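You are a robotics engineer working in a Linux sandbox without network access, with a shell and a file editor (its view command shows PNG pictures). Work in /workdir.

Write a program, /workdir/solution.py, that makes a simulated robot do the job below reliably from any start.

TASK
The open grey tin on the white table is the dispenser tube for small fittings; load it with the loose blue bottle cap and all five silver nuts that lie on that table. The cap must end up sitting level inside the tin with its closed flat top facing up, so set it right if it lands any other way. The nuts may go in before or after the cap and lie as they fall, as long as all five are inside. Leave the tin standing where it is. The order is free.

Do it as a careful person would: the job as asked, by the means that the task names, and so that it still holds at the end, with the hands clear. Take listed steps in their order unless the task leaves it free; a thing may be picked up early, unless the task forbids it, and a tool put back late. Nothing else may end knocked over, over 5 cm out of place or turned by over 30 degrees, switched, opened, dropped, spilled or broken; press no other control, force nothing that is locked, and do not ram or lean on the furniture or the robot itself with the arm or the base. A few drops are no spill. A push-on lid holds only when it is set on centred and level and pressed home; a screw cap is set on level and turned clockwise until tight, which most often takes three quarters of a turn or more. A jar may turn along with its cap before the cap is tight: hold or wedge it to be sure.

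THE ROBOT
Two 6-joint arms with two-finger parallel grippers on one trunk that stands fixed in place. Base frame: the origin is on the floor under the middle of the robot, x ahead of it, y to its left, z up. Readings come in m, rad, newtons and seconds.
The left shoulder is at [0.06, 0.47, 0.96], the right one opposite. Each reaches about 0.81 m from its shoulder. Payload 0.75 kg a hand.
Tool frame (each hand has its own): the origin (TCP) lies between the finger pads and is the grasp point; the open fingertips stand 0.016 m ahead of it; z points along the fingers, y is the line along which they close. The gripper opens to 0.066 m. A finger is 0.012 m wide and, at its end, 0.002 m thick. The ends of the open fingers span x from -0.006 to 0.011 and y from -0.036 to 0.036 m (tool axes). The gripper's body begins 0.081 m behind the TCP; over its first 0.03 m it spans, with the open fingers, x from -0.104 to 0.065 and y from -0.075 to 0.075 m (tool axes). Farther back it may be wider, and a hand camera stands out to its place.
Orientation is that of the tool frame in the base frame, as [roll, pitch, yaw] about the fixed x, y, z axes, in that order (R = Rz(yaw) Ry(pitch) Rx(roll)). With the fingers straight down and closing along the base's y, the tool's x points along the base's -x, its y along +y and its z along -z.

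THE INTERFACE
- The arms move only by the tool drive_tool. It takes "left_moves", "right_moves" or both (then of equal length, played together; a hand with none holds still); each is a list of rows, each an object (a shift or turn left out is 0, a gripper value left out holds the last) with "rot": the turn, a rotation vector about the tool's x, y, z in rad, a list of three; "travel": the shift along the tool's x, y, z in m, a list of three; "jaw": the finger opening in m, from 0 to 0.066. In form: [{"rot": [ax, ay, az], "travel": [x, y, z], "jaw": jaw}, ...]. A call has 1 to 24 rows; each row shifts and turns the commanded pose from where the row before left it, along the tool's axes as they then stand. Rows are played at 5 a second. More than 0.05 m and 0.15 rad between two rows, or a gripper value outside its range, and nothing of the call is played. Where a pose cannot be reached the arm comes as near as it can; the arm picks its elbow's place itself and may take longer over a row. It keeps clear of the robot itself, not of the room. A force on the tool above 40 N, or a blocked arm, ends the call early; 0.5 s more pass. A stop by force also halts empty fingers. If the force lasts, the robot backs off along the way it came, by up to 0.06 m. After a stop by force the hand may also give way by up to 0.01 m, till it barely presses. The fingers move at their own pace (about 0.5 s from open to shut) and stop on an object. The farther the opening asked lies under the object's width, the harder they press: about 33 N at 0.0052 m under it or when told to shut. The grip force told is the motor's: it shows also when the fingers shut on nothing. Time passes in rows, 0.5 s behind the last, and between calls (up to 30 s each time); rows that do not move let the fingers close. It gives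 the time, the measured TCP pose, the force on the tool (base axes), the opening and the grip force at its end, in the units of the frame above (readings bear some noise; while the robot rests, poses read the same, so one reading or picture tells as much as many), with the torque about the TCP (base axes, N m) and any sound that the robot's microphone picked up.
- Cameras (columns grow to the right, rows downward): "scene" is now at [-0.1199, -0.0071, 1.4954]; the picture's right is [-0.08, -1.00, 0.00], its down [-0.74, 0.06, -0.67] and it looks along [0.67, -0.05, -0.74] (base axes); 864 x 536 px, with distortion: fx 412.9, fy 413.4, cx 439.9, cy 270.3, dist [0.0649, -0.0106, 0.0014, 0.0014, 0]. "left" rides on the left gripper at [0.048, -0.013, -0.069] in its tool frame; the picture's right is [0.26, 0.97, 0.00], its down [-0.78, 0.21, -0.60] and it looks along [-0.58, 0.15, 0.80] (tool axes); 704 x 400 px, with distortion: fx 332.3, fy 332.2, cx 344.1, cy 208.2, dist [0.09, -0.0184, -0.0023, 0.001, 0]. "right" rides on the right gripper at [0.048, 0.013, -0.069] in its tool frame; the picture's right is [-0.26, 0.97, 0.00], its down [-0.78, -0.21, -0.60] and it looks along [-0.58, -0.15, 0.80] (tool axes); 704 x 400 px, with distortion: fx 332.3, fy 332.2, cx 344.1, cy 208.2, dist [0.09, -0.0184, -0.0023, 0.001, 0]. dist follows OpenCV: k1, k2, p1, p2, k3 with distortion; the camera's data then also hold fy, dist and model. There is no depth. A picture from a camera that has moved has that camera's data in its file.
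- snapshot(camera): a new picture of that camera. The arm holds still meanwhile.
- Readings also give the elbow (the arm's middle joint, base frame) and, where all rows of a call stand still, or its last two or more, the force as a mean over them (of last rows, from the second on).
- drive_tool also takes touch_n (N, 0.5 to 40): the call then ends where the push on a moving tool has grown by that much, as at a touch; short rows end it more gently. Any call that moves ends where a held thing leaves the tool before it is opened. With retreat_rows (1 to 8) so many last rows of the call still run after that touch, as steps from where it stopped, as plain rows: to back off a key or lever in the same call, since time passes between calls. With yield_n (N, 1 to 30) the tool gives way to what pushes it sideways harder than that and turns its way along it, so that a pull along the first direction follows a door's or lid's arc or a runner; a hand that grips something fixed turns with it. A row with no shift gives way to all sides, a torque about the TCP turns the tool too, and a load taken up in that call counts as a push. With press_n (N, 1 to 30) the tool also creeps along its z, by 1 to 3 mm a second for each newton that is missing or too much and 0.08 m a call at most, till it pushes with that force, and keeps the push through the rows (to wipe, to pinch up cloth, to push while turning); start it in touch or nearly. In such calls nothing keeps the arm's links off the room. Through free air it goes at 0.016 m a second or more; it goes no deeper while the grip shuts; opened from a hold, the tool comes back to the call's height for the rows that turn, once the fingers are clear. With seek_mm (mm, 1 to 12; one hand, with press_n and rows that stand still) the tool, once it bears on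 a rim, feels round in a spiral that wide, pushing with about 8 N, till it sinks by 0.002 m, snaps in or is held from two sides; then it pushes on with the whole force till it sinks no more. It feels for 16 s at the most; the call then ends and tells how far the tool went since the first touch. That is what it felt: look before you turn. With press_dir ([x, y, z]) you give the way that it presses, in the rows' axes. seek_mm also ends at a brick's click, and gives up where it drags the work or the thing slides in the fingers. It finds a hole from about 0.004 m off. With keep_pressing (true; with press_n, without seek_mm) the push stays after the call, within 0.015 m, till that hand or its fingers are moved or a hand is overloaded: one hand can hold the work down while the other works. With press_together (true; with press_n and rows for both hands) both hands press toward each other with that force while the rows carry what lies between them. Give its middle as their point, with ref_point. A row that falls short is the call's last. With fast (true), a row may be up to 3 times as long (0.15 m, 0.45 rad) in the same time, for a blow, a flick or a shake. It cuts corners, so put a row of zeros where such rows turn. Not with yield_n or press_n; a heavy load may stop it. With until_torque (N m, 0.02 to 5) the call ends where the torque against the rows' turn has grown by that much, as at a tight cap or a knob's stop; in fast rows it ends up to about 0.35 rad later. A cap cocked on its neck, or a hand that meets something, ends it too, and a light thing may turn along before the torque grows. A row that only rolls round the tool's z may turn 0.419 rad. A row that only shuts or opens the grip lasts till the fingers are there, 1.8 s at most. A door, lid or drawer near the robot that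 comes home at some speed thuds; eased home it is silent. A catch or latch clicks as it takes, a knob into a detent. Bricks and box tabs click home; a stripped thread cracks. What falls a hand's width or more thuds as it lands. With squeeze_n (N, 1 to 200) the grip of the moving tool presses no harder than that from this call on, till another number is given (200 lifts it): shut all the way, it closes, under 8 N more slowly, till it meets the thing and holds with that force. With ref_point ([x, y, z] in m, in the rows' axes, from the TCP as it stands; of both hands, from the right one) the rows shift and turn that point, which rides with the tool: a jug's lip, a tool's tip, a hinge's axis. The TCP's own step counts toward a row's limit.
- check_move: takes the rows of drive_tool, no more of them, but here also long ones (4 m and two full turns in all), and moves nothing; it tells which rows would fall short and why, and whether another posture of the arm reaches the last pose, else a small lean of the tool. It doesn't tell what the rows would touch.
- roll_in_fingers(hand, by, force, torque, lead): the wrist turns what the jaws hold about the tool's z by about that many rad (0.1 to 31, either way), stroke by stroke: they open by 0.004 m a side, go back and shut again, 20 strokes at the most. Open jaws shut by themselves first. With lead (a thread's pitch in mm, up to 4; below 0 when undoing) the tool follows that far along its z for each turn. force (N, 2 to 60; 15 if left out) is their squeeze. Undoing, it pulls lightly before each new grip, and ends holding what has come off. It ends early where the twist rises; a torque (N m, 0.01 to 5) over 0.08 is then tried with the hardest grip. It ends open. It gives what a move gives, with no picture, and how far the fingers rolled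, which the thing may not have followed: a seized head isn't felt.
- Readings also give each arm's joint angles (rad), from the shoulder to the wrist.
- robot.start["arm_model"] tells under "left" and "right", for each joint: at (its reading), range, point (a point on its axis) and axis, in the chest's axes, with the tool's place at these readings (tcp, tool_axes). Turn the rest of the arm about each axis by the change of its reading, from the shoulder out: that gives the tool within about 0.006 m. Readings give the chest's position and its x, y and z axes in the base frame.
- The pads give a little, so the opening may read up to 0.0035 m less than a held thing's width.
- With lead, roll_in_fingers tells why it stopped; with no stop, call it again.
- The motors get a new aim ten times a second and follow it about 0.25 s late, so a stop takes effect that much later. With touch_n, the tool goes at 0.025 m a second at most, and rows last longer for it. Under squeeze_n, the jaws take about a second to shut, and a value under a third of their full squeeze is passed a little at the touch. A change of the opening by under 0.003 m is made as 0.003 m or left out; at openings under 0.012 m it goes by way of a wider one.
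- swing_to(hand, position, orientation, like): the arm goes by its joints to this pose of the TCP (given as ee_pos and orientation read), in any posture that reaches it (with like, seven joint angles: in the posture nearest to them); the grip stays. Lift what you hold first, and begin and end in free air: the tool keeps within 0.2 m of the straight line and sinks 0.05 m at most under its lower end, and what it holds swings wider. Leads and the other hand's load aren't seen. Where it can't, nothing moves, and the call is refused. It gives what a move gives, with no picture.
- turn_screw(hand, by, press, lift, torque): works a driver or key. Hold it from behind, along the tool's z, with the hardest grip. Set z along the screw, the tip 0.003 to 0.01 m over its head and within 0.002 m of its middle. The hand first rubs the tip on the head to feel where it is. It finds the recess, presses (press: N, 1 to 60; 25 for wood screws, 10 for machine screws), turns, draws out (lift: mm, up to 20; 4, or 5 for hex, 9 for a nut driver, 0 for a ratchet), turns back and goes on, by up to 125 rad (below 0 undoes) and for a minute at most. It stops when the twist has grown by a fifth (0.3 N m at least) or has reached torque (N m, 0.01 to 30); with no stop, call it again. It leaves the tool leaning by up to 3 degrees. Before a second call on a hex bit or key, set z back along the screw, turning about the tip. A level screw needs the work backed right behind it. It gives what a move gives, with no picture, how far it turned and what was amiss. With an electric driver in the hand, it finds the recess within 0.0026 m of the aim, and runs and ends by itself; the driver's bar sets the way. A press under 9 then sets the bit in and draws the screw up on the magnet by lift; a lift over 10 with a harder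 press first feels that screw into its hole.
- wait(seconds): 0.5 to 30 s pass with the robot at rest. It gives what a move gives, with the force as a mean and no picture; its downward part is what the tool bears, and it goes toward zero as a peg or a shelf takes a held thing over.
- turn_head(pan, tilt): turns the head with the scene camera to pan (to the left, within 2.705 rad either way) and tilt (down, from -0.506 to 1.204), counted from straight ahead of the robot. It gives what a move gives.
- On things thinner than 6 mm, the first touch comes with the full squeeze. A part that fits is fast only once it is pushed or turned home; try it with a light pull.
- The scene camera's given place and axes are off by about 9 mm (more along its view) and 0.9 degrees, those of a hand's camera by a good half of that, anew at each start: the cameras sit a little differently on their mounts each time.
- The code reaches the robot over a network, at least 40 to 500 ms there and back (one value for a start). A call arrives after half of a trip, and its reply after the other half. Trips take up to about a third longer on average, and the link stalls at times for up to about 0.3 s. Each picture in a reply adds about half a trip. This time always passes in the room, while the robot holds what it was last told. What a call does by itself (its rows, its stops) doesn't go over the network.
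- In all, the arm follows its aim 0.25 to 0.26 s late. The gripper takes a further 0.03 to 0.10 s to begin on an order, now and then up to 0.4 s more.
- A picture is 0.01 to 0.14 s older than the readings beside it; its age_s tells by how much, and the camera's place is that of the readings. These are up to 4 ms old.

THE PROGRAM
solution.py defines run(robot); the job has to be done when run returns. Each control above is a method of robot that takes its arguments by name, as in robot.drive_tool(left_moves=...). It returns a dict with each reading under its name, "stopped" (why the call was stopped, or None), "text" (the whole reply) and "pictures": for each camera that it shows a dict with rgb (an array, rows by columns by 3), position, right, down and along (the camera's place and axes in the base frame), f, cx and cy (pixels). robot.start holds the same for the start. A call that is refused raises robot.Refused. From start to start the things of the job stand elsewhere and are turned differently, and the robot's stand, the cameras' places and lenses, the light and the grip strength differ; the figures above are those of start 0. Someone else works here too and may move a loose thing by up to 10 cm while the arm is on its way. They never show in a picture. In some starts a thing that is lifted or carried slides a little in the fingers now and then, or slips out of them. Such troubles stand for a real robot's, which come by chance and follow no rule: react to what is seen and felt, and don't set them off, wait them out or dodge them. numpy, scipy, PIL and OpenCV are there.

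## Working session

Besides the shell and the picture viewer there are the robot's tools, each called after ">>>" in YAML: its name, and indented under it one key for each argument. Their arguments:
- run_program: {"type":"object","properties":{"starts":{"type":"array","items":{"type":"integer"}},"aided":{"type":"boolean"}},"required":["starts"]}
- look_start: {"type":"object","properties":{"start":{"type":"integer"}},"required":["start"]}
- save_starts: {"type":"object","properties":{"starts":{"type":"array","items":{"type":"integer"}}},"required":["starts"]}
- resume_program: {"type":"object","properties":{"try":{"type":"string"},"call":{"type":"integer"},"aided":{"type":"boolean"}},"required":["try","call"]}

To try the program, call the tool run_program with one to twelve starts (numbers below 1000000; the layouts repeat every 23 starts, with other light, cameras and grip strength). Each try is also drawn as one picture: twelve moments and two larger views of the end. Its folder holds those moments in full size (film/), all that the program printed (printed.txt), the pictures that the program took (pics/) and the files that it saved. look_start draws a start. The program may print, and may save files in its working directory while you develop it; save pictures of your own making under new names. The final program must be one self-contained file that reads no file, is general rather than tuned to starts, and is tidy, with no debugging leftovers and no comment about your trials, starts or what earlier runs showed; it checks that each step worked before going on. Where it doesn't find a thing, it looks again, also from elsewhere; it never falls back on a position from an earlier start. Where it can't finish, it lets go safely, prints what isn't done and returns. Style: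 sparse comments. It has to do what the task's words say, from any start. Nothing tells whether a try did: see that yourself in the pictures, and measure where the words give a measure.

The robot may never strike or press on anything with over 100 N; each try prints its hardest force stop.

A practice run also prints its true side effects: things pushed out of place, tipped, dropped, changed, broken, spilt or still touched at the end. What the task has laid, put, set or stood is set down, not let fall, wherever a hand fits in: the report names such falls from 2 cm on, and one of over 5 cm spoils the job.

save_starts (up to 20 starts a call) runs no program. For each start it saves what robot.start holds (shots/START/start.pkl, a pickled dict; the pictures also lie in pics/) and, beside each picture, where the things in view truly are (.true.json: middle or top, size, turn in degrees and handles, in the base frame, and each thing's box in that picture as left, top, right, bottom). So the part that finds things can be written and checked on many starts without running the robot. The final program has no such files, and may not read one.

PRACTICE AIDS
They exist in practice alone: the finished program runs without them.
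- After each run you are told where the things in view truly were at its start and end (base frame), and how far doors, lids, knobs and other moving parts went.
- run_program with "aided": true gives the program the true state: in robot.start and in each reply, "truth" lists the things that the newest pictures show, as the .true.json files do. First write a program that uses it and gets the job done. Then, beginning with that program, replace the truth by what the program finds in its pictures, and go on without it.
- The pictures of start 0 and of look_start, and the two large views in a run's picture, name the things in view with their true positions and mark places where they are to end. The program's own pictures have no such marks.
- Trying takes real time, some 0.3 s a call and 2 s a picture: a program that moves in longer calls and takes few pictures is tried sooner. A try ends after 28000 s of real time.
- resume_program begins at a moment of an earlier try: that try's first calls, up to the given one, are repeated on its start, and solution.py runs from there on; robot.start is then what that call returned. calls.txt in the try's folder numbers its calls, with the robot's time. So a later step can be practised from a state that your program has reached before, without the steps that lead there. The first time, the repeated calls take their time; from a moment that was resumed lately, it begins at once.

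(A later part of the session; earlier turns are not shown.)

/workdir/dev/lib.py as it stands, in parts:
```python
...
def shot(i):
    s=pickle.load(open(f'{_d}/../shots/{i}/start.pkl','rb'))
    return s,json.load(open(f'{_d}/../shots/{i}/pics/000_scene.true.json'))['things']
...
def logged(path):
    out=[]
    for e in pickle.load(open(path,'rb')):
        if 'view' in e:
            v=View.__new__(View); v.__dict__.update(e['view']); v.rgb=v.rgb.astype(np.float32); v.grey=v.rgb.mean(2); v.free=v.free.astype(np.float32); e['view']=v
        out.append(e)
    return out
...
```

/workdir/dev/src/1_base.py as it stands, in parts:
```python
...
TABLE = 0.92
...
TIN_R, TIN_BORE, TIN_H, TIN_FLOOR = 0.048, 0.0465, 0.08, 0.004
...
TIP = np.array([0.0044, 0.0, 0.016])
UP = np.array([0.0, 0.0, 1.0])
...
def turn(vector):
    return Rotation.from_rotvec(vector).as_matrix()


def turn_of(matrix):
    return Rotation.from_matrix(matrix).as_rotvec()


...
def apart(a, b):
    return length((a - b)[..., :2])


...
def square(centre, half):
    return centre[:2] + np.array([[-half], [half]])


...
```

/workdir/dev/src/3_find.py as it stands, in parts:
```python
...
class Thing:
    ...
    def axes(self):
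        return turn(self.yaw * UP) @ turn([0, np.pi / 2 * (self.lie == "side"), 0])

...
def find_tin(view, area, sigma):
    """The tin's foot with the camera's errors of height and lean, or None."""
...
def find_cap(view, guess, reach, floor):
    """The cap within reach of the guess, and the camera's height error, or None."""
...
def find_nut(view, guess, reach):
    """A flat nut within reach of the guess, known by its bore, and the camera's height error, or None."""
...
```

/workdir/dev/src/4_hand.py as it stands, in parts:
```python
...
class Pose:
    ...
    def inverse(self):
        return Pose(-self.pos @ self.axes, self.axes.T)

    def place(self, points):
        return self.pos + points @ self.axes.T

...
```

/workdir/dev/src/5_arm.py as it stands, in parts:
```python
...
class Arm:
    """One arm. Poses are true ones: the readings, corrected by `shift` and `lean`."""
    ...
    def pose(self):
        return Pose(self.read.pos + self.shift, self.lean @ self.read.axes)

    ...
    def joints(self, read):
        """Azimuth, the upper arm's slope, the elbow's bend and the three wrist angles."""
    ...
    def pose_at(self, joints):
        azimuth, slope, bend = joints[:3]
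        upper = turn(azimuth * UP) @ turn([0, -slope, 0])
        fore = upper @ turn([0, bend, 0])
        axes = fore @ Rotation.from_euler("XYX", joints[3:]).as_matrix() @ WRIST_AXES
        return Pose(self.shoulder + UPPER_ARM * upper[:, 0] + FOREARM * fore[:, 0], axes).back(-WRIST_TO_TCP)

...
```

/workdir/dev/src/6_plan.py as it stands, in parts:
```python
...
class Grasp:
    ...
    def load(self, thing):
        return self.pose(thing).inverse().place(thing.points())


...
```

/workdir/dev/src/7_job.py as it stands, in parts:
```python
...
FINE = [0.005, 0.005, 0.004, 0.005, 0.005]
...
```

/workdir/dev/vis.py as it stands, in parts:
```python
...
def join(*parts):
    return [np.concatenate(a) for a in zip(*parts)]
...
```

View /workdir/dev/z.png

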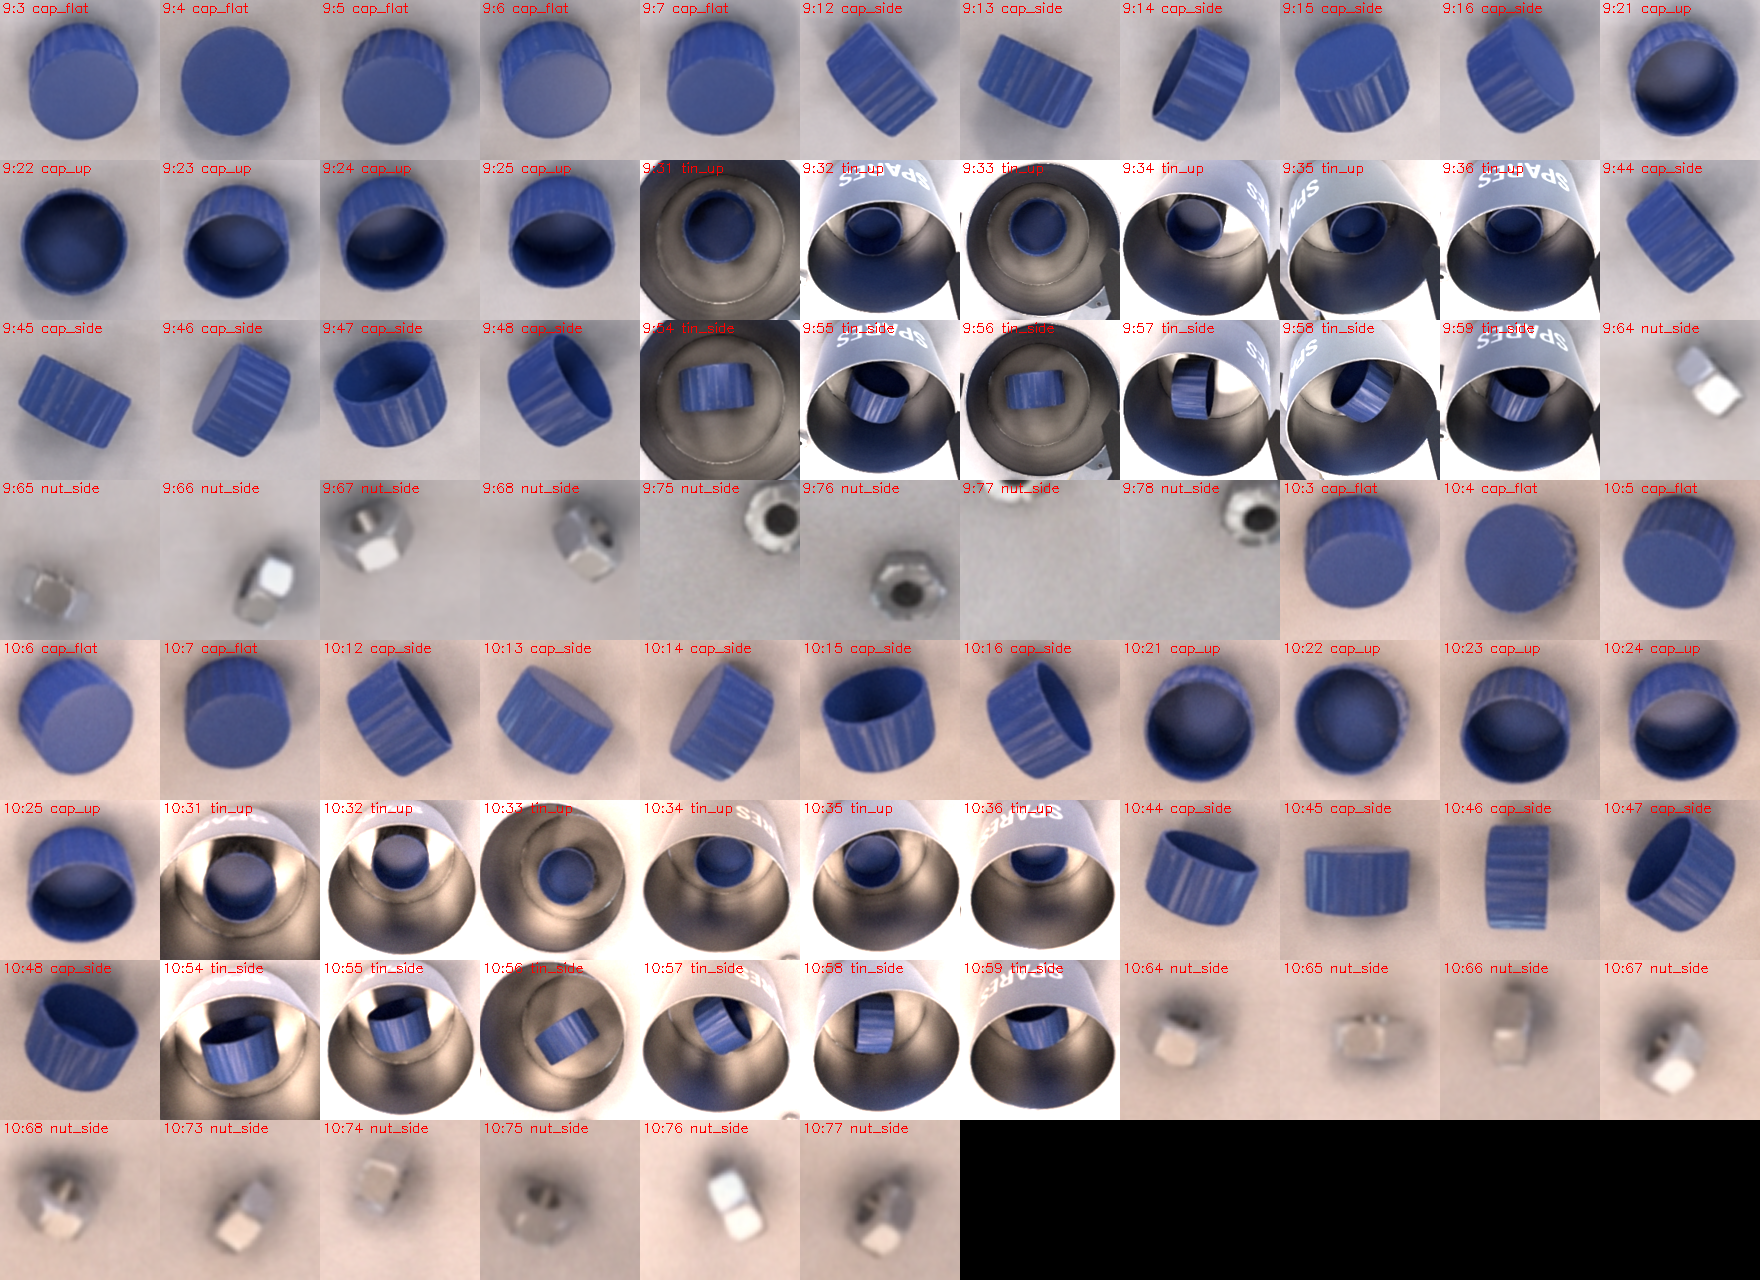

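View /workdir/dev/z2.png

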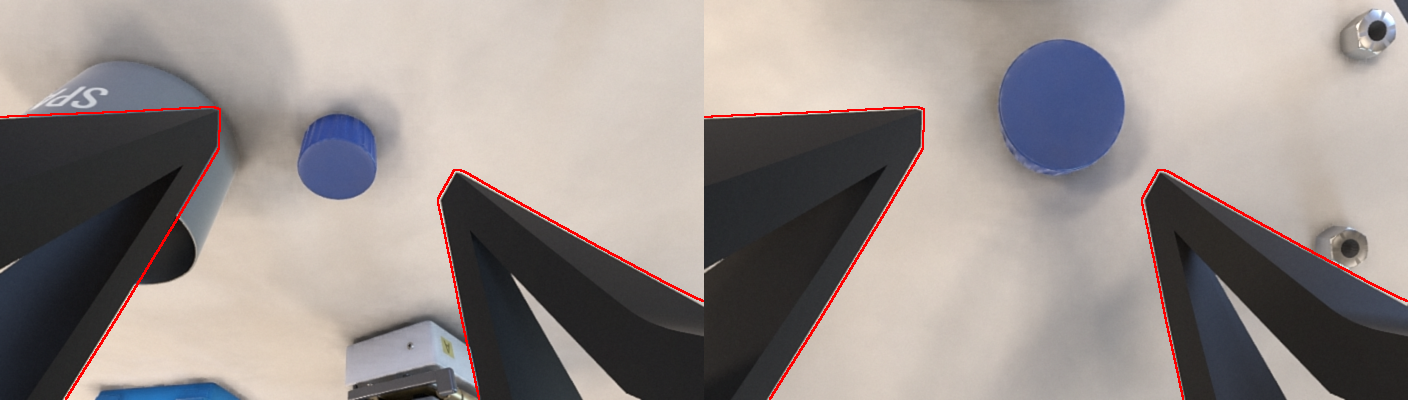

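```bash
cd /workdir/dev; ls ../runs/011_start9/pics | head -8; cat ../runs/011_start9/pics/002*.json | head -c 900; cat > errs.py <<'E'
from lib import *
import lib
lib.note=lambda *a:None
from scipy.optimize import least_squares
class R: pass
def data(run):
    L=logged(run+'/log.pkl'); st=int(run.split('start')[-1]); r=R(); r.start=shot(st)[0]
    arms={s:Arm(r,s) for s in('left','right')}
    js=[j for j in sorted(glob.glob(run+'/pics/*.json')) if 'true' not in j and 'scene' not in j and not os.path.basename(j).startswith('000')]
    assert len(js)==len(L),(len(js),len(L))
    out={'left':[],'right':[]}
    for j,e in zip(js,L):
        c=json.load(open(j)); arm=arms[e['side']]
        cam=Pose(np.array(c['position']),Rotation.from_matrix(np.array([c['right'],c['down'],c['along']]).T).as_matrix())
        read=cam@arm.given_mount.inverse(); pose=Pose(**e['pose']); v=e['view']; tip=pose.place(TIP); lean=None
        if e['tag']=='refine':
            th=e['thing']; f=find_nut(v,th['pos'],0.012) if th['kind']=='nut' else find_cap(v,th['pos'],0.015,TABLE)
            if not f: continue
            t=min([np.array(x['centre']) for x in e['truth'] if x['name']==th['kind']],key=lambda p:apart(p,th['pos']))
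            true=t-(f[0].pos-tip-f[1]*UP)
        elif e['tag']=='align' and e['caller'] in('enter','use','inspect','cap_in_tin'):
            f=find_tin(v,square(e['tin'],0.035),[0.02, 0.02, 0.015, 0.06, 0.06] if e['caller']=='use' else FINE)
            if not f: continue
            t=np.array([x['centre'] for x in e['truth'] if x['name']=='spares tin'][0])-TIN_H/2*UP
            true=t-(f[0]-tip-f[1]*UP)
            if e['caller']=='use': lean=turn_of(turn(f[2])@pose.axes@read.axes.T)
        else: continue
        out[e['side']].append((read,true-read.place(TIP),lean,e['tag']))
    return arms,out
D=[]
for run in sorted(glob.glob('../runs/01[0-9]*start*')):
    arms,out=data(run)
    for s in out:
        if len(out[s])>=7: D.append((run,s,arms[s].shoulder,[(vars(a),b,c,d) for a,b,c,d in out[s]]))
pickle.dump(D,open('errs.pkl','wb'))
E
python errs.py; cat > t2.py <<'E'
from lib import *
from scipy.optimize import least_squares
class R: pass
r=R(); r.start=shot(0)[0]
for run,s,sh,obs in pickle.load(open('errs.pkl','rb')):
    arm=Arm(r,s); reads=[Pose(**o[0]) for o in obs]; E=np.array([o[1] for o in obs]); k=[i for i,o in enumerate(obs) if o[2] is not None][0]; lean=obs[k][2]
    az=np.array([arm.joints(p)[0] for p in reads]); Z=np.array([p.axes[:,2] for p in reads])
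    rms=lambda x:(np.sqrt(((x-x.mean(0))**2).mean(0))*1000)
    out=['const %s'%rms(E)]
    leans=np.array([turn((a-az[k])*UP)@lean for a in az])
    for Lp in (0.1,0.216): out.append('L%.1f %s'%(Lp,rms(E-Lp*np.cross(leans,Z))))
    J=np.array([arm.joints(p) for p in reads])
    def res(x):
        P=[arm.pose_at(j+x[:6]) for j in J]
        e=np.array([p.place(TIP)-q.place(TIP) for p,q in zip(P,reads)])+x[6:9]
        return np.concatenate([(e-E).ravel()/0.001,(turn_of(P[k].axes@reads[k].axes.T)-lean)[:2]/0.01,x[:6]/0.04,x[6:]/0.01])
    f=least_squares(res,np.zeros(9))
    print(run[8:],s,len(E),'lean',np.degrees(turn(-az[k]*UP)@lean)[:2],' '.join(out),'| joints',rms(f.fun[:3*len(E)].reshape(-1,3)/1000),np.degrees(f.x[:6]),f.x[6:]*1000)
E
python t2.py
```

```text
000_left.json
000_left.png
000_right.json
000_right.png
000_scene.json
000_scene.png
002_scene.json
002_scene.png
{"position": [-0.1143, -0.0151, 1.5065], "right": [-0.1604, -0.987, 0.0], "down": [-0.6476, 0.1052, -0.7547], "along": [0.7449, -0.1211, -0.6561], "f": 312.7, "cx": 439.9, "cy": 270.3, "fy": 313.1, "dist": [0.0649, -0.0106, 0.0014, 0.0014, 0], "model": "radial", "age_s": 0.042}010_start1 left 10 lean [-1.   2.6] const [1.  0.8 1.1] L0.1 [0.7 0.7 1.5] L0.2 [0.5 0.9 2.1] | joints [0.6 0.4 1.4] [ 0.5  0.4  0.1 -0.7  1.4 -0.3] [ 5.  -1.2 -2.1]
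010_start1 right 11 lean [2.  0.3] const [1.2 1.7 1.1] L0.1 [1.3 1.1 1.2] L0.2 [1.7 0.8 1.3] | joints [1.3 0.7 1.2] [0.1 0.6 0.3 0.8 0.9 1.9] [ 6.8 -1.9 -3.5]
010_start10 right 21 lean [ 0.  -0.6] const [0.7 0.5 1.1] L0.1 [0.6 0.5 1. ] L0.2 [0.5 0.5 0.9] | joints [0.6 0.6 0.7] [-0.   0.3  0.   0.1 -0.6 -0.4] [-0.4 -0.8 -1.7]
010_start16 left 8 lean [-2.4 -1. ] const [1.3 2.9 1.7] L0.1 [1.5 2.5 1.3] L0.2 [1.9 2.1 1. ] | joints [0.6 1.  1. ] [ 1.2 -0.2  0.3 -2.8 -1.8  0.5] [-4.1  2.5  1.2]
010_start16 right 13 lean [ 1.8 -1.6] const [1.3 2.  3.5] L0.1 [1.  1.6 2.6] L0.2 [1.5 1.2 1.5] | joints [0.5 0.5 0.6] [-0.8  0.8  0.2  2.1 -1.7 -0.6] [-3.5  0.8 -6.5]
010_start2 left 8 lean [-0.6 -0.4] const [0.4 0.4 1. ] L0.1 [0.3 0.4 0.9] L0.2 [0.4 0.4 0.9] | joints [0.4 0.3 0.6] [ 0.2  0.5  0.  -0.4 -0.2 -0.3] [ 0.3 -0.3 -4.1]
010_start2 right 14 lean [-1.2  0.4] const [1.  1.1 0.8] L0.1 [1.1 0.8 0.8] L0.2 [1.2 0.6 0.9] | joints [0.7 0.3 0.5] [ 0.4  0.2 -0.3 -2.   0.4  1.3] [ 0.7  3.  -6.4]
010_start4 right 22 lean [0.  3.1] const [1.2 1.6 1.4] L0.1 [1.  0.9 1.5] L0.2 [1.5 0.9 2.4] | joints [0.7 0.8 1.5] [ 0.4 -0.5  0.  -0.3  1.2  1.9] [ 6.8 -2.3  2.6]
010_start7 left 8 lean [ 1.7 -1.3] const [2.4 1.6 2.6] L0.1 [2.5 1.3 2.1] L0.2 [2.7 1.1 1.6] | joints [2.4 1.4 1.4] [ 0.6 -0.9 -0.5  1.1 -2.1  1.3] [-13.6  -6.5   4.8]
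010_start7 right 20 lean [ 3.6 -0.4] const [1.6 1.9 2.2] L0.1 [1.5 1.8 2.1] L0.2 [2.  2.1 2. ] | joints [1.6 1.7 1.5] [-0.5  0.2  0.5  2.5 -1.8  1.6] [-1.8 -3.3  0.6]
011_start10 right 19 lean [-0.  -0.8] const [0.9 0.6 1.3] L0.1 [0.7 0.5 1.1] L0.2 [0.7 0.7 1.1] | joints [0.7 0.6 1.2] [ 0.   0.   0.1 -0.1 -0.4  0.4] [-0.1 -0.9  1.4]
011_start9 left 18 lean [-1.5 -2.4] const [2.7 1.8 2.5] L0.1 [2.  1.5 2.1] L0.2 [1.5 1.3 2.2] | joints [0.9 0.9 1.6] [-0.1 -0.6  0.  -0.6 -2.8 -2.1] [-7.6  2.1  5. ]
```

```bash
cd /workdir/dev; ls; wc -l src/*.py; cat src/1_base.py src/2_view.py src/3_find.py
```

```text
a1.pkl
a1.py
a2.py
a3.pkl
a3.py
a4.py
a5.py
a6.py
build.sh
drv_a.py
drv_b.py
drv_log.py
errs.pkl
errs.py
kin.py
lib.py
m0.png
m12.png
m18.png
m6.png
nutset.py
src
src_v1
t1.py
t10.py
t2.py
t3.py
t4.py
t5.py
t6.py
t7.py
t8.py
t9.py
tinset.py
util.py
vis.py
z.png
z2.png
   82 src/1_base.py
  175 src/2_view.py
  239 src/3_find.py
   80 src/4_hand.py
  172 src/5_arm.py
  197 src/6_plan.py
  325 src/7_job.py
 1270 total
"""Loads the blue cap and the five nuts into the spares tin.

The head camera maps the table. The hand cameras, calibrated on their own
fingertips and on the tin, guide every grasp and every release.
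"""
import copy
from dataclasses import dataclass, replace

import cv2
import numpy as np
from scipy.spatial.transform import Rotation

TABLE = 0.92
AREA = np.array([[0.22, -0.55], [0.80, 0.50]])
TIN_R, TIN_BORE, TIN_H, TIN_FLOOR = 0.048, 0.0465, 0.08, 0.004
CAP_R, CAP_H, CAP_WALL = 0.0235, 0.026, 0.002
NUT_FLATS, NUT_R, NUT_H, HOLE_R = 0.016, 0.0093, 0.008, 0.00425
NUTS = 5

JAW_MAX = 0.066
HEAD_TILT = 0.82
TIP = np.array([0.0044, 0.0, 0.016])
UP = np.array([0.0, 0.0, 1.0])


class Trouble(Exception):
    """A step did not work; the job looks again and starts that step anew."""


def turn(vector):
    return Rotation.from_rotvec(vector).as_matrix()


def turn_of(matrix):
    return Rotation.from_matrix(matrix).as_rotvec()


def length(v):
    return np.linalg.norm(v, axis=-1)


def unit(v):
    return v / np.maximum(length(v), 1e-12)[..., None]


def spoke(angle):
    return np.stack([np.cos(angle), np.sin(angle), np.zeros_like(angle)], -1)


def spokes(n):
    return spoke(np.arange(n) * 2 * np.pi / n)


def bearing(v):
    return np.arctan2(v[1], v[0])


def wrap(angle, period=2 * np.pi):
    return (angle + period / 2) % period - period / 2


def apart(a, b):
    return length((a - b)[..., :2])


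def at_height(p, z):
    return np.array([p[0], p[1], z])


def box_points(low, high, step):
    sides = (np.linspace(a, b, int(np.ceil((b - a) / step)) + 1) for a, b in zip(low, high))
    return np.stack(np.meshgrid(*sides), -1).reshape(-1, 3)


def square(centre, half):
    return centre[:2] + np.array([[-half], [half]])


def within(pos, area):
    return bool(np.all((area[0] <= pos[:2]) & (pos[:2] <= area[1])))


# ---------------------------------------------------------------- pictures

def sample(image, uv):
    uv = np.asarray(uv, np.float32)
    grid = uv.reshape(-1, uv.shape[-2] if uv.ndim > 1 else 1, 2)
    return cv2.remap(image, grid, None, cv2.INTER_LINEAR).reshape(uv.shape[:-1] + image.shape[2:])


class View:
    """A picture with its camera; `free` is 0 where the fingers hide the room."""

    def __init__(self, picture):
        self.rgb = picture["rgb"].astype(np.float32)
        self.grey = self.rgb.mean(2)
        self.free = np.ones_like(self.grey)
        self.focal = np.array([picture["f"], picture.get("fy", picture["f"])])
        self.centre = np.array([picture["cx"], picture["cy"]])
        self.dist = np.array(picture.get("dist", np.zeros(5)), float)
        self.pos = np.array(picture["position"], float)
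        axes = np.array([picture["right"], picture["down"], picture["along"]]).T
        self.axes = Rotation.from_matrix(axes).as_matrix()
        self.pivot = self.pos

    def placed(self, pose):
        view = copy.copy(self)
        view.pos, view.axes, view.pivot = pose.pos, pose.axes, pose.pos
        return view

    def moved(self, shift, rotation=(0, 0, 0)):
        view, matrix = copy.copy(self), turn(rotation)
        view.pivot = self.pivot + shift
        view.pos = view.pivot + matrix @ (self.pos - self.pivot)
        view.axes = matrix @ self.axes
        return view

    def project(self, points):
        q = (points - self.pos) @ self.axes
        z = np.maximum(q[..., 2], 1e-5)
        x, y = q[..., 0] / z, q[..., 1] / z
        wide = np.maximum(np.hypot(x, y) / 1.6, 1)
        x, y = x / wide, y / wide
        k1, k2, p1, p2, k3 = self.dist
        r = x * x + y * y
        gain = 1 + r * (k1 + r * (k2 + r * k3))
        u = x * gain + 2 * p1 * x * y + p2 * (r + 2 * x * x)
        v = y * gain + 2 * p2 * x * y + p1 * (r + 2 * y * y)
        return np.stack([u, v], -1) * self.focal + self.centre

    def on_plane(self, uv, z):
        matrix = np.diag([*self.focal, 1.0])
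        matrix[:2, 2] = self.centre
        xy = cv2.undistortPoints(np.array(uv, float).reshape(1, 1, 2), matrix, self.dist)
        ray = self.axes @ np.append(xy, 1)
        return self.pos + ray * (z - self.pos[2]) / min(ray[2], -1e-6)

    def without(self, solids):
        return self.masked(hull_mask(self, solids))

    def through(self, opening):
        return self.masked(1 - hull_mask(self, [opening]))

    def masked(self, mask):
        view = copy.copy(self)
        view.free = self.free * cv2.erode(mask, np.ones((5, 5)))
        return view

    def sees(self, points):
        return sample(self.free, self.project(points)) > 0.99

    def flattened(self, image, area, z, step):
        """The image laid out on a level grid: grid points, values, and where they are seen."""
        x, y = (np.arange(low, high, step) for low, high in area.T)
        grid = np.stack(np.meshgrid(x, y, [z], indexing="ij"), -1)[:, :, 0]
        uv = self.project(grid)
        return grid, sample(image, uv), sample(self.free, uv) > 0.99

    def blueness(self):
        """Blue against red, with the colour cast of the bright table taken out."""
        bright = (self.grey > np.percentile(self.grey, 70)) & (self.rgb.max(2) < 253)
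        white = np.median(self.rgb[bright], 0) if bright.any() else np.ones(3)
        rgb = cv2.GaussianBlur(self.rgb, (0, 0), 0.8) * (white.mean() / white)
        return (rgb[..., 2] - rgb[..., :2].mean(2)) / (rgb[..., 2] + 25)


@dataclass
class Edges:
    """Points of an outline; `sign` tells how surely the picture is brighter outward, from -1 to 1."""
    points: np.ndarray
    along: np.ndarray
    outward: np.ndarray
    sign: np.ndarray
    shown: np.ndarray

    def __add__(self, other):
        return Edges(*map(np.concatenate, zip(vars(self).values(), vars(other).values())))

    def in_picture(self, view):
        uv = view.project(self.points)
        along = unit(view.project(self.points + 1e-4 * self.along) - uv)
        normal = along[:, ::-1] * [1, -1]
        outward = view.project(self.points + 1e-4 * self.outward) - uv
        return uv, along, normal * np.sign((outward * normal).sum(1))[:, None]


def edges(points, along, outward, sign, shown=True):
    n = len(points)
    return Edges(points, np.broadcast_to(along, (n, 3)), np.broadcast_to(outward, (n, 3)),
                 np.full(n, sign), np.full(n, shown))


def nearest_edges(view, image, outline, span):
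    """For each outline point: pixel, normal, offset to the edge beside it, weight, visibility."""
    uv, along, normal = outline.in_picture(view)
    steps = np.arange(-span - 1, span + 1.01, 0.25)
    lines = uv[:, None] + steps[:, None] * normal[:, None]
    profile = sum(sample(image, lines + k * along[:, None]) for k in (-1, 0, 1)) / 3
    slope, steps = profile[:, 8:] - profile[:, :-8], steps[4:-4]
    slope = abs(slope) * np.minimum(1 + np.sign(slope) * outline.sign[:, None], 1)
    best = (slope * (1 - 0.4 * (steps / span) ** 2)).argmax(1)
    strength = slope[np.arange(len(uv)), best]
    peak = (abs(steps - steps[best, None]) <= 1.5) * np.maximum(slope - 0.6 * strength[:, None], 0) + 1e-9
    shown = outline.shown & (sample(view.free, lines).min(1) > 0.99)
    weight = shown * np.clip((strength - 3) / 14, 0, 1)
    return uv, normal, (peak * steps).sum(1) / peak.sum(1), weight, shown


@dataclass
class Fit:
    x: np.ndarray
    hits: np.ndarray
    shown: np.ndarray

    def share(self, part=slice(None)):
        return self.hits[part].sum() / max(self.shown[part].sum(), 1)


def trace(image, model, start, sigma, spans):
    """Fits x, expected within sigma of zero, so that model(x) = (view, outline) lies on edges."""
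    x, sigma = np.array(start, float), np.array(sigma, float)
    for span in spans:
        uv, normal, gap, weight, shown = nearest_edges(model(x)[0], image, model(x)[1], span)
        nudged = (model(x + nudge) for nudge in np.diag(sigma) * 1e-3)
        slopes = np.stack([((v.project(o.points) - uv) * normal).sum(1) * 1e3 for v, o in nudged], 1)
        step = np.zeros(len(x))
        for scale in (1.0, 0.6, 0.4, 0.3, 0.3):
            trust = weight / (1 + ((gap - slopes @ step) / (scale * span)) ** 2) ** 2
            step = np.linalg.solve(slopes.T @ (trust[:, None] * slopes) + np.eye(len(x)),
                                   slopes.T @ (trust * gap) - x / sigma)
        x = x + step * sigma
    return Fit(x, (weight > 0.3) & (abs(gap - slopes @ step) < 1), shown)


def peaks(score, floor, width):
    """Grid indices of the local maxima over the floor, the highest first."""
    score = score.astype(np.float32)
    found = np.argwhere((score > floor) & (score == cv2.dilate(score, np.ones((width, width)))))
    return sorted(map(tuple, found), key=lambda index: -score[index])


def around(grid_image, radius, n):
    """The grid image as seen at n places on a circle (radius in cells) round each cell."""
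    size = grid_image.shape[::-1]
    return np.array([cv2.warpAffine(grid_image.astype(np.float32), np.array([[1, 0, -dx], [0, 1, -dy]]), size)
                     for dx, dy, _ in radius * spokes(n)])


def hull_mask(view, solids):
    """A mask of the picture that is 0 on these convex solids."""
    mask = np.ones_like(view.grey)
    for points in solids:
        hull = cv2.convexHull(np.round(view.project(points.reshape(-1, 3))).astype(np.int32))
        cv2.fillConvexPoly(mask, hull, 0)
    return mask


# ---------------------------------------------------------------- finding things

def disc_points(radius, height):
    return np.concatenate([radius * spokes(24) + z * UP for z in (-height / 2, 0, height / 2)])


@dataclass(eq=False)
class Thing:
    """The cap or a nut. `lie` is "flat", "side" or "upturned", or None before a close look.

    `yaw` points across a flat nut's flats, or along the axis of a thing on its side.
    """
    kind: str
    pos: np.ndarray
    lie: str = None
    yaw: float = 0.0
    score: float = 0.0

    @property
    def size(self):
        return (CAP_R, CAP_H) if self.kind == "cap" else (NUT_R, NUT_H)

    @property
    def ready(self):
        """Whether it can go into the tin as it lies."""
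        return self.kind == "nut" or self.lie in ("flat", None)

    @property
    def axes(self):
        return turn(self.yaw * UP) @ turn([0, np.pi / 2 * (self.lie == "side"), 0])

    def points(self):
        return self.pos + disc_points(*self.size) @ self.axes.T


def cylinder(eye, middle, axis, radius, height, sign):
    """The silhouette of a cylinder; the first 48 points are the rim that faces the eye."""
    axis = axis * np.sign(axis @ (eye - middle))
    sideways = eye - middle - axis * (axis @ (eye - middle))
    near, far = unit(sideways), length(sideways)
    frame = np.array([near, np.cross(axis, near), axis])
    graze = np.arccos(min(radius / far, 1))
    back = spoke(np.linspace(graze, 2 * np.pi - graze, 48)) @ frame
    front = spoke(np.linspace(-graze, graze, 32)) @ frame
    flank = spoke(np.repeat([-graze, graze], 8)) @ frame
    rise = np.tile(np.linspace(-0.4, 0.4, 8), 2)[:, None] * height * axis
    oblique = far > 1.3 * radius
    return (edges(middle + radius * back + height / 2 * axis, np.cross(axis, back), back + axis, sign)
            + edges(middle + radius * front - height / 2 * axis, np.cross(axis, front), front - axis, sign, oblique)
            + edges(middle + radius * flank + rise, axis, flank, sign, oblique))


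def ring(middle, radius, n, sign):
    return edges(middle + radius * spokes(n), np.cross(UP, spokes(n)), spokes(n), sign)


RIM = slice(0, 96)


def tin_outline(eye, foot):
    wall = cylinder(eye, foot + TIN_H / 2 * UP, UP, TIN_R, TIN_H, 0)
    wall.shown[:48] = False
    return ring(foot + TIN_H * UP, TIN_BORE, RIM.stop, 0.6) + wall


def tin_guesses(view, area):
    """Places of the tin's foot where the picture shows a dark mouth of the right size."""
    step = 0.002
    padded = area + np.array([[-0.06], [0.06]])
    grid, shade, seen = view.flattened(np.log(view.grey + 10), padded, TABLE + TIN_H, step)
    shade = cv2.GaussianBlur(shade, (0, 0), 1)
    inner, outer = (TIN_BORE - 0.006) / step, (TIN_BORE + 0.006) / step
    both = around(seen, inner, 32) * around(seen, outer, 32) > 0.99
    rise = np.tanh((around(shade, outer, 32) - around(shade, inner, 32)) / 0.5)
    score = (rise * both).sum(0) / (0.5 * both.sum(0) + 16)
    return [at_height(grid[index], TABLE) for index in peaks(score, 0.2, 7)[:3]]


def fit_tin(view, guess, sigma):
    """Fits the tin's place (x, y), the camera's height and its lean about x and y."""
    def model(x):
        seen = view.moved(x[2] * UP, [x[3], x[4], 0])
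        return seen, tin_outline(seen.pos, guess + [x[0], x[1], 0])

    reach = np.clip(0.008 * view.focal[0] / length(view.pos - guess - TIN_H * UP), 3, 24)
    return trace(view.grey, model, np.zeros(5), sigma, np.round(np.geomspace(reach, 2, 7)))


def find_tin(view, area, sigma):
    """The tin's foot with the camera's errors of height and lean, or None."""
    guesses = [at_height(area.mean(0), TABLE), *tin_guesses(view, area)]
    fits = [(guess, fit_tin(view, guess, sigma)) for guess in guesses]
    fits = [(guess, fit) for guess, fit in fits
            if fit.share(RIM) > 0.58 and fit.hits[RIM].sum() >= 20 and within(guess[:2] + fit.x[:2], area)]
    if not fits:
        return None
    guess, fit = max(fits, key=lambda pair: pair[1].hits.sum())
    return guess + [*fit.x[:2], 0], fit.x[2], np.append(fit.x[3:], 0)


def fit_range(view, image, guess, outline, start, spans):
    """Fits a thing's place, its turn about the vertical and the camera's height error to outline(eye, place, turn)."""
    slant = (view.pos - guess) / (view.pos - guess)[2] - UP

    def placed(x):
        return view.moved(x[2] * UP), guess + [x[0], x[1], 0] - x[2] * slant

    def model(x):
        seen, place = placed(x)
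        return seen, outline(seen.pos, place, x[3])

    fit = trace(image, model, start, [0.003, 0.003, 0.005, 0.2], spans)
    return fit, *placed(fit.x)


def cap_spots(view, area):
    """Blue patches of about the cap's size, the roundest first."""
    blue = ((view.blueness() > 0.27) * view.free).astype(np.uint8)
    spots = []
    for contour in cv2.findContours(blue, cv2.RETR_EXTERNAL, cv2.CHAIN_APPROX_NONE)[0]:
        centre, radius = cv2.minEnclosingCircle(contour)
        pos = view.on_plane(centre, TABLE + CAP_H / 2)
        size = radius * length(pos - view.pos) / view.focal[0] / CAP_R
        if 0.7 < size < 1.8 and within(pos, area):
            spots.append(Thing("cap", pos, score=cv2.contourArea(contour) / np.pi / radius ** 2))
    return sorted((spot for spot in spots if spot.score > 0.3), key=lambda spot: -spot.score)


def cap_outline(eye, place, axis):
    return cylinder(eye, place, axis, CAP_R, CAP_H, -1)


def match_cap(view, blue, cap, reach):
    """Shifts the cap to where its outline borders the blue best, and scores that."""
    shifts = box_points((-reach, -reach, 0), (reach, reach, 0), 0.0015)
    outline = cap_outline(view.pos, cap.pos, cap.axes[:, 2])
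    uv, along, normal = outline.in_picture(view)
    stretch = outline.shown * length(view.project(outline.points + 1e-3 * outline.along) - uv)
    uv = uv + (view.project(cap.pos + shifts) - view.project(cap.pos))[:, None]
    across = normal * 0.0015 * view.focal[0] / length(view.pos - cap.pos)
    weight = stretch * (sample(view.free, uv) > 0.99)
    contrast = np.tanh((sample(blue, uv - across) - sample(blue, uv + across)) / 0.15)
    score = (weight * contrast).sum(1) / np.maximum(weight.sum(1), 0.6 * stretch.sum())
    return replace(cap, pos=cap.pos + shifts[score.argmax()], score=score.max())


def find_cap(view, guess, reach, floor):
    """The cap within reach of the guess, and the camera's height error, or None."""
    blue, uv = view.blueness(), view.project(guess)
    caps = [Thing("cap", view.on_plane(uv, floor + CAP_H / 2), "flat")]
    caps += [Thing("cap", view.on_plane(uv, floor + CAP_R), "side", yaw) for yaw in np.radians(np.arange(0, 180, 10))]
    cap = max((match_cap(view, blue, cap, reach) for cap in caps), key=lambda cap: cap.score)
    span = np.clip(0.003 * view.focal[0] / length(view.pos - cap.pos), 2, 10)
    fit, seen, cap.pos = fit_range(view, 150 * blue, cap.pos,
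                                   lambda eye, place, spin: cap_outline(eye, place, turn(spin * UP) @ cap.axes[:, 2]),
                                   np.zeros(4), np.round(np.geomspace(span, 2, 4)))
    cap.yaw += fit.x[3]
    note('    cap', cap.lie, '%.2f %.2f' % (cap.score, fit.share()), fit.hits.sum())
    if cap.score < 0.45 or fit.share() < 0.5 or fit.hits.sum() < 20:
        return None
    return cap, fit.x[2]


def bare_places(view, corners):
    """Places between these corners with nothing but table round them."""
    step, room = 0.002, 0.04
    area = corners[:, :2] + np.array([[-room], [room]])
    grid, shade, seen = view.flattened(np.log(view.grey + 20), area, TABLE, step)
    shade = cv2.GaussianBlur(shade, (0, 0), 1)
    plain = seen & (abs(shade - cv2.blur(shade, (15, 15))) < 0.1) & (shade > np.percentile(shade, 75) - 0.5)
    margin = cv2.distanceTransform(np.pad(plain.astype(np.uint8), 1), cv2.DIST_L2, 3)[1:-1, 1:-1] * step
    return list(grid[::10, ::10][margin[::10, ::10] > 0.9 * room])


def nut_spots(view, area):
    """Nut-sized busy patches with bare table round them, the likeliest first."""
    step = 0.001
    grid, shade, seen = view.flattened(np.log(view.grey + 20), area, TABLE + NUT_H / 2, step)
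    _, blue, _ = view.flattened(view.blueness(), area, TABLE + NUT_H / 2, step)
    seen = cv2.erode(seen.astype(np.float32), np.ones((7, 7)))
    if not seen.any():
        return []
    soft = cv2.GaussianBlur(shade, (0, 0), 1.2)
    dx, dy = np.gradient(soft) * (seen * (abs(blue) < 0.2))
    xx, xy, yy = (cv2.GaussianBlur(d, (0, 0), 4.5) for d in (dx * dx, dx * dy, dy * dy))
    busy = np.sqrt(np.maximum((xx + yy) / 2 - np.hypot((xx - yy) / 2, xy), 0))
    table = np.percentile(shade[seen > 0], 75)
    spots = []
    for index in peaks(busy * seen, 0.02, 17):
        collar = np.array(index[::-1]) + 0.018 / step * spokes(24)[:, :2]
        collar = collar[sample(seen, collar) > 0.99]
        if len(collar) < 10:
            continue
        ground = np.median(sample(soft, collar))
        bare = np.mean((abs(sample(soft, collar) - ground) < 0.2) & (abs(sample(blue, collar)) < 0.13))
        strength = busy[index] - np.median(sample(busy, collar))
        if ground > table - 0.5 and bare > 0.5 and strength > 0.02:
            spots.append(Thing("nut", grid[index], score=strength * bare ** 3))
    return sorted(spots, key=lambda spot: -spot.score)


def bore_outline(eye, top):
    """The upper edge of a flat nut's bore, and as much of the lower edge as shows through it."""
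    lower = ring(top - NUT_H * UP, HOLE_R, 32, 1)
    sight = eye - lower.points
    lower.shown = apart(lower.points + sight * NUT_H / sight[:, 2:], top) < 0.8 * HOLE_R
    return ring(top, HOLE_R, 32, 1) + lower


def find_nut(view, guess, reach):
    """A flat nut within reach of the guess, known by its bore, and the camera's height error, or None."""
    image = 60 * np.log(view.grey + 20)
    top = at_height(guess, TABLE + NUT_H)
    scale = view.focal[0] / length(top - view.pos)
    slope = np.dstack(np.gradient(cv2.GaussianBlur(image, (0, 0), max(0.7, 0.0004 * scale)))[::-1])
    shifts = box_points((-reach, -reach, 0), (reach, reach, 0), 0.0005)
    bore = bore_outline(view.pos, top)
    uv, along, normal = (part[bore.shown] for part in bore.in_picture(view))
    g = sample(slope, uv + (view.project(top + shifts) - view.project(top))[:, None])
    match = np.tanh(((g * normal).sum(2) - abs((g * along).sum(2))) * scale / 12000).mean(1)
    top = top + shifts[match.argmax()]

    def outline(eye, place, spin):
        return bore_outline(eye, place)

    rough, _, _ = fit_range(view, image, top, outline, np.zeros(4), (3, 2.5))
    light = 150 * (view.grey / np.percentile(view.grey, 85)) ** 2.2
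    fit, seen, top = fit_range(view, light, top, outline, rough.x, (2, 2))
    # The top face shows a stripe toward the middle of each flat.
    angles = np.arange(120) * 2 * np.pi / 120
    face = sample(image, seen.project(top + np.linspace(0.0055, 0.0072, 5)[:, None, None] * spoke(angles))).mean(0)
    beat = (abs(face - (np.roll(face, 4) + np.roll(face, -4)) / 2) * np.exp(6j * angles)).mean()
    DBG[:] = match.max(), rough.share(), abs(beat), fit.x[2] * 1000, top, np.angle(beat) / 6
    if match.max() < 0.33 or abs(beat) < 0.12:
        return None
    return Thing("nut", top - NUT_H / 2 * UP, "flat", np.angle(beat) / 6, match.max()), fit.x[2]


DBG = []
```

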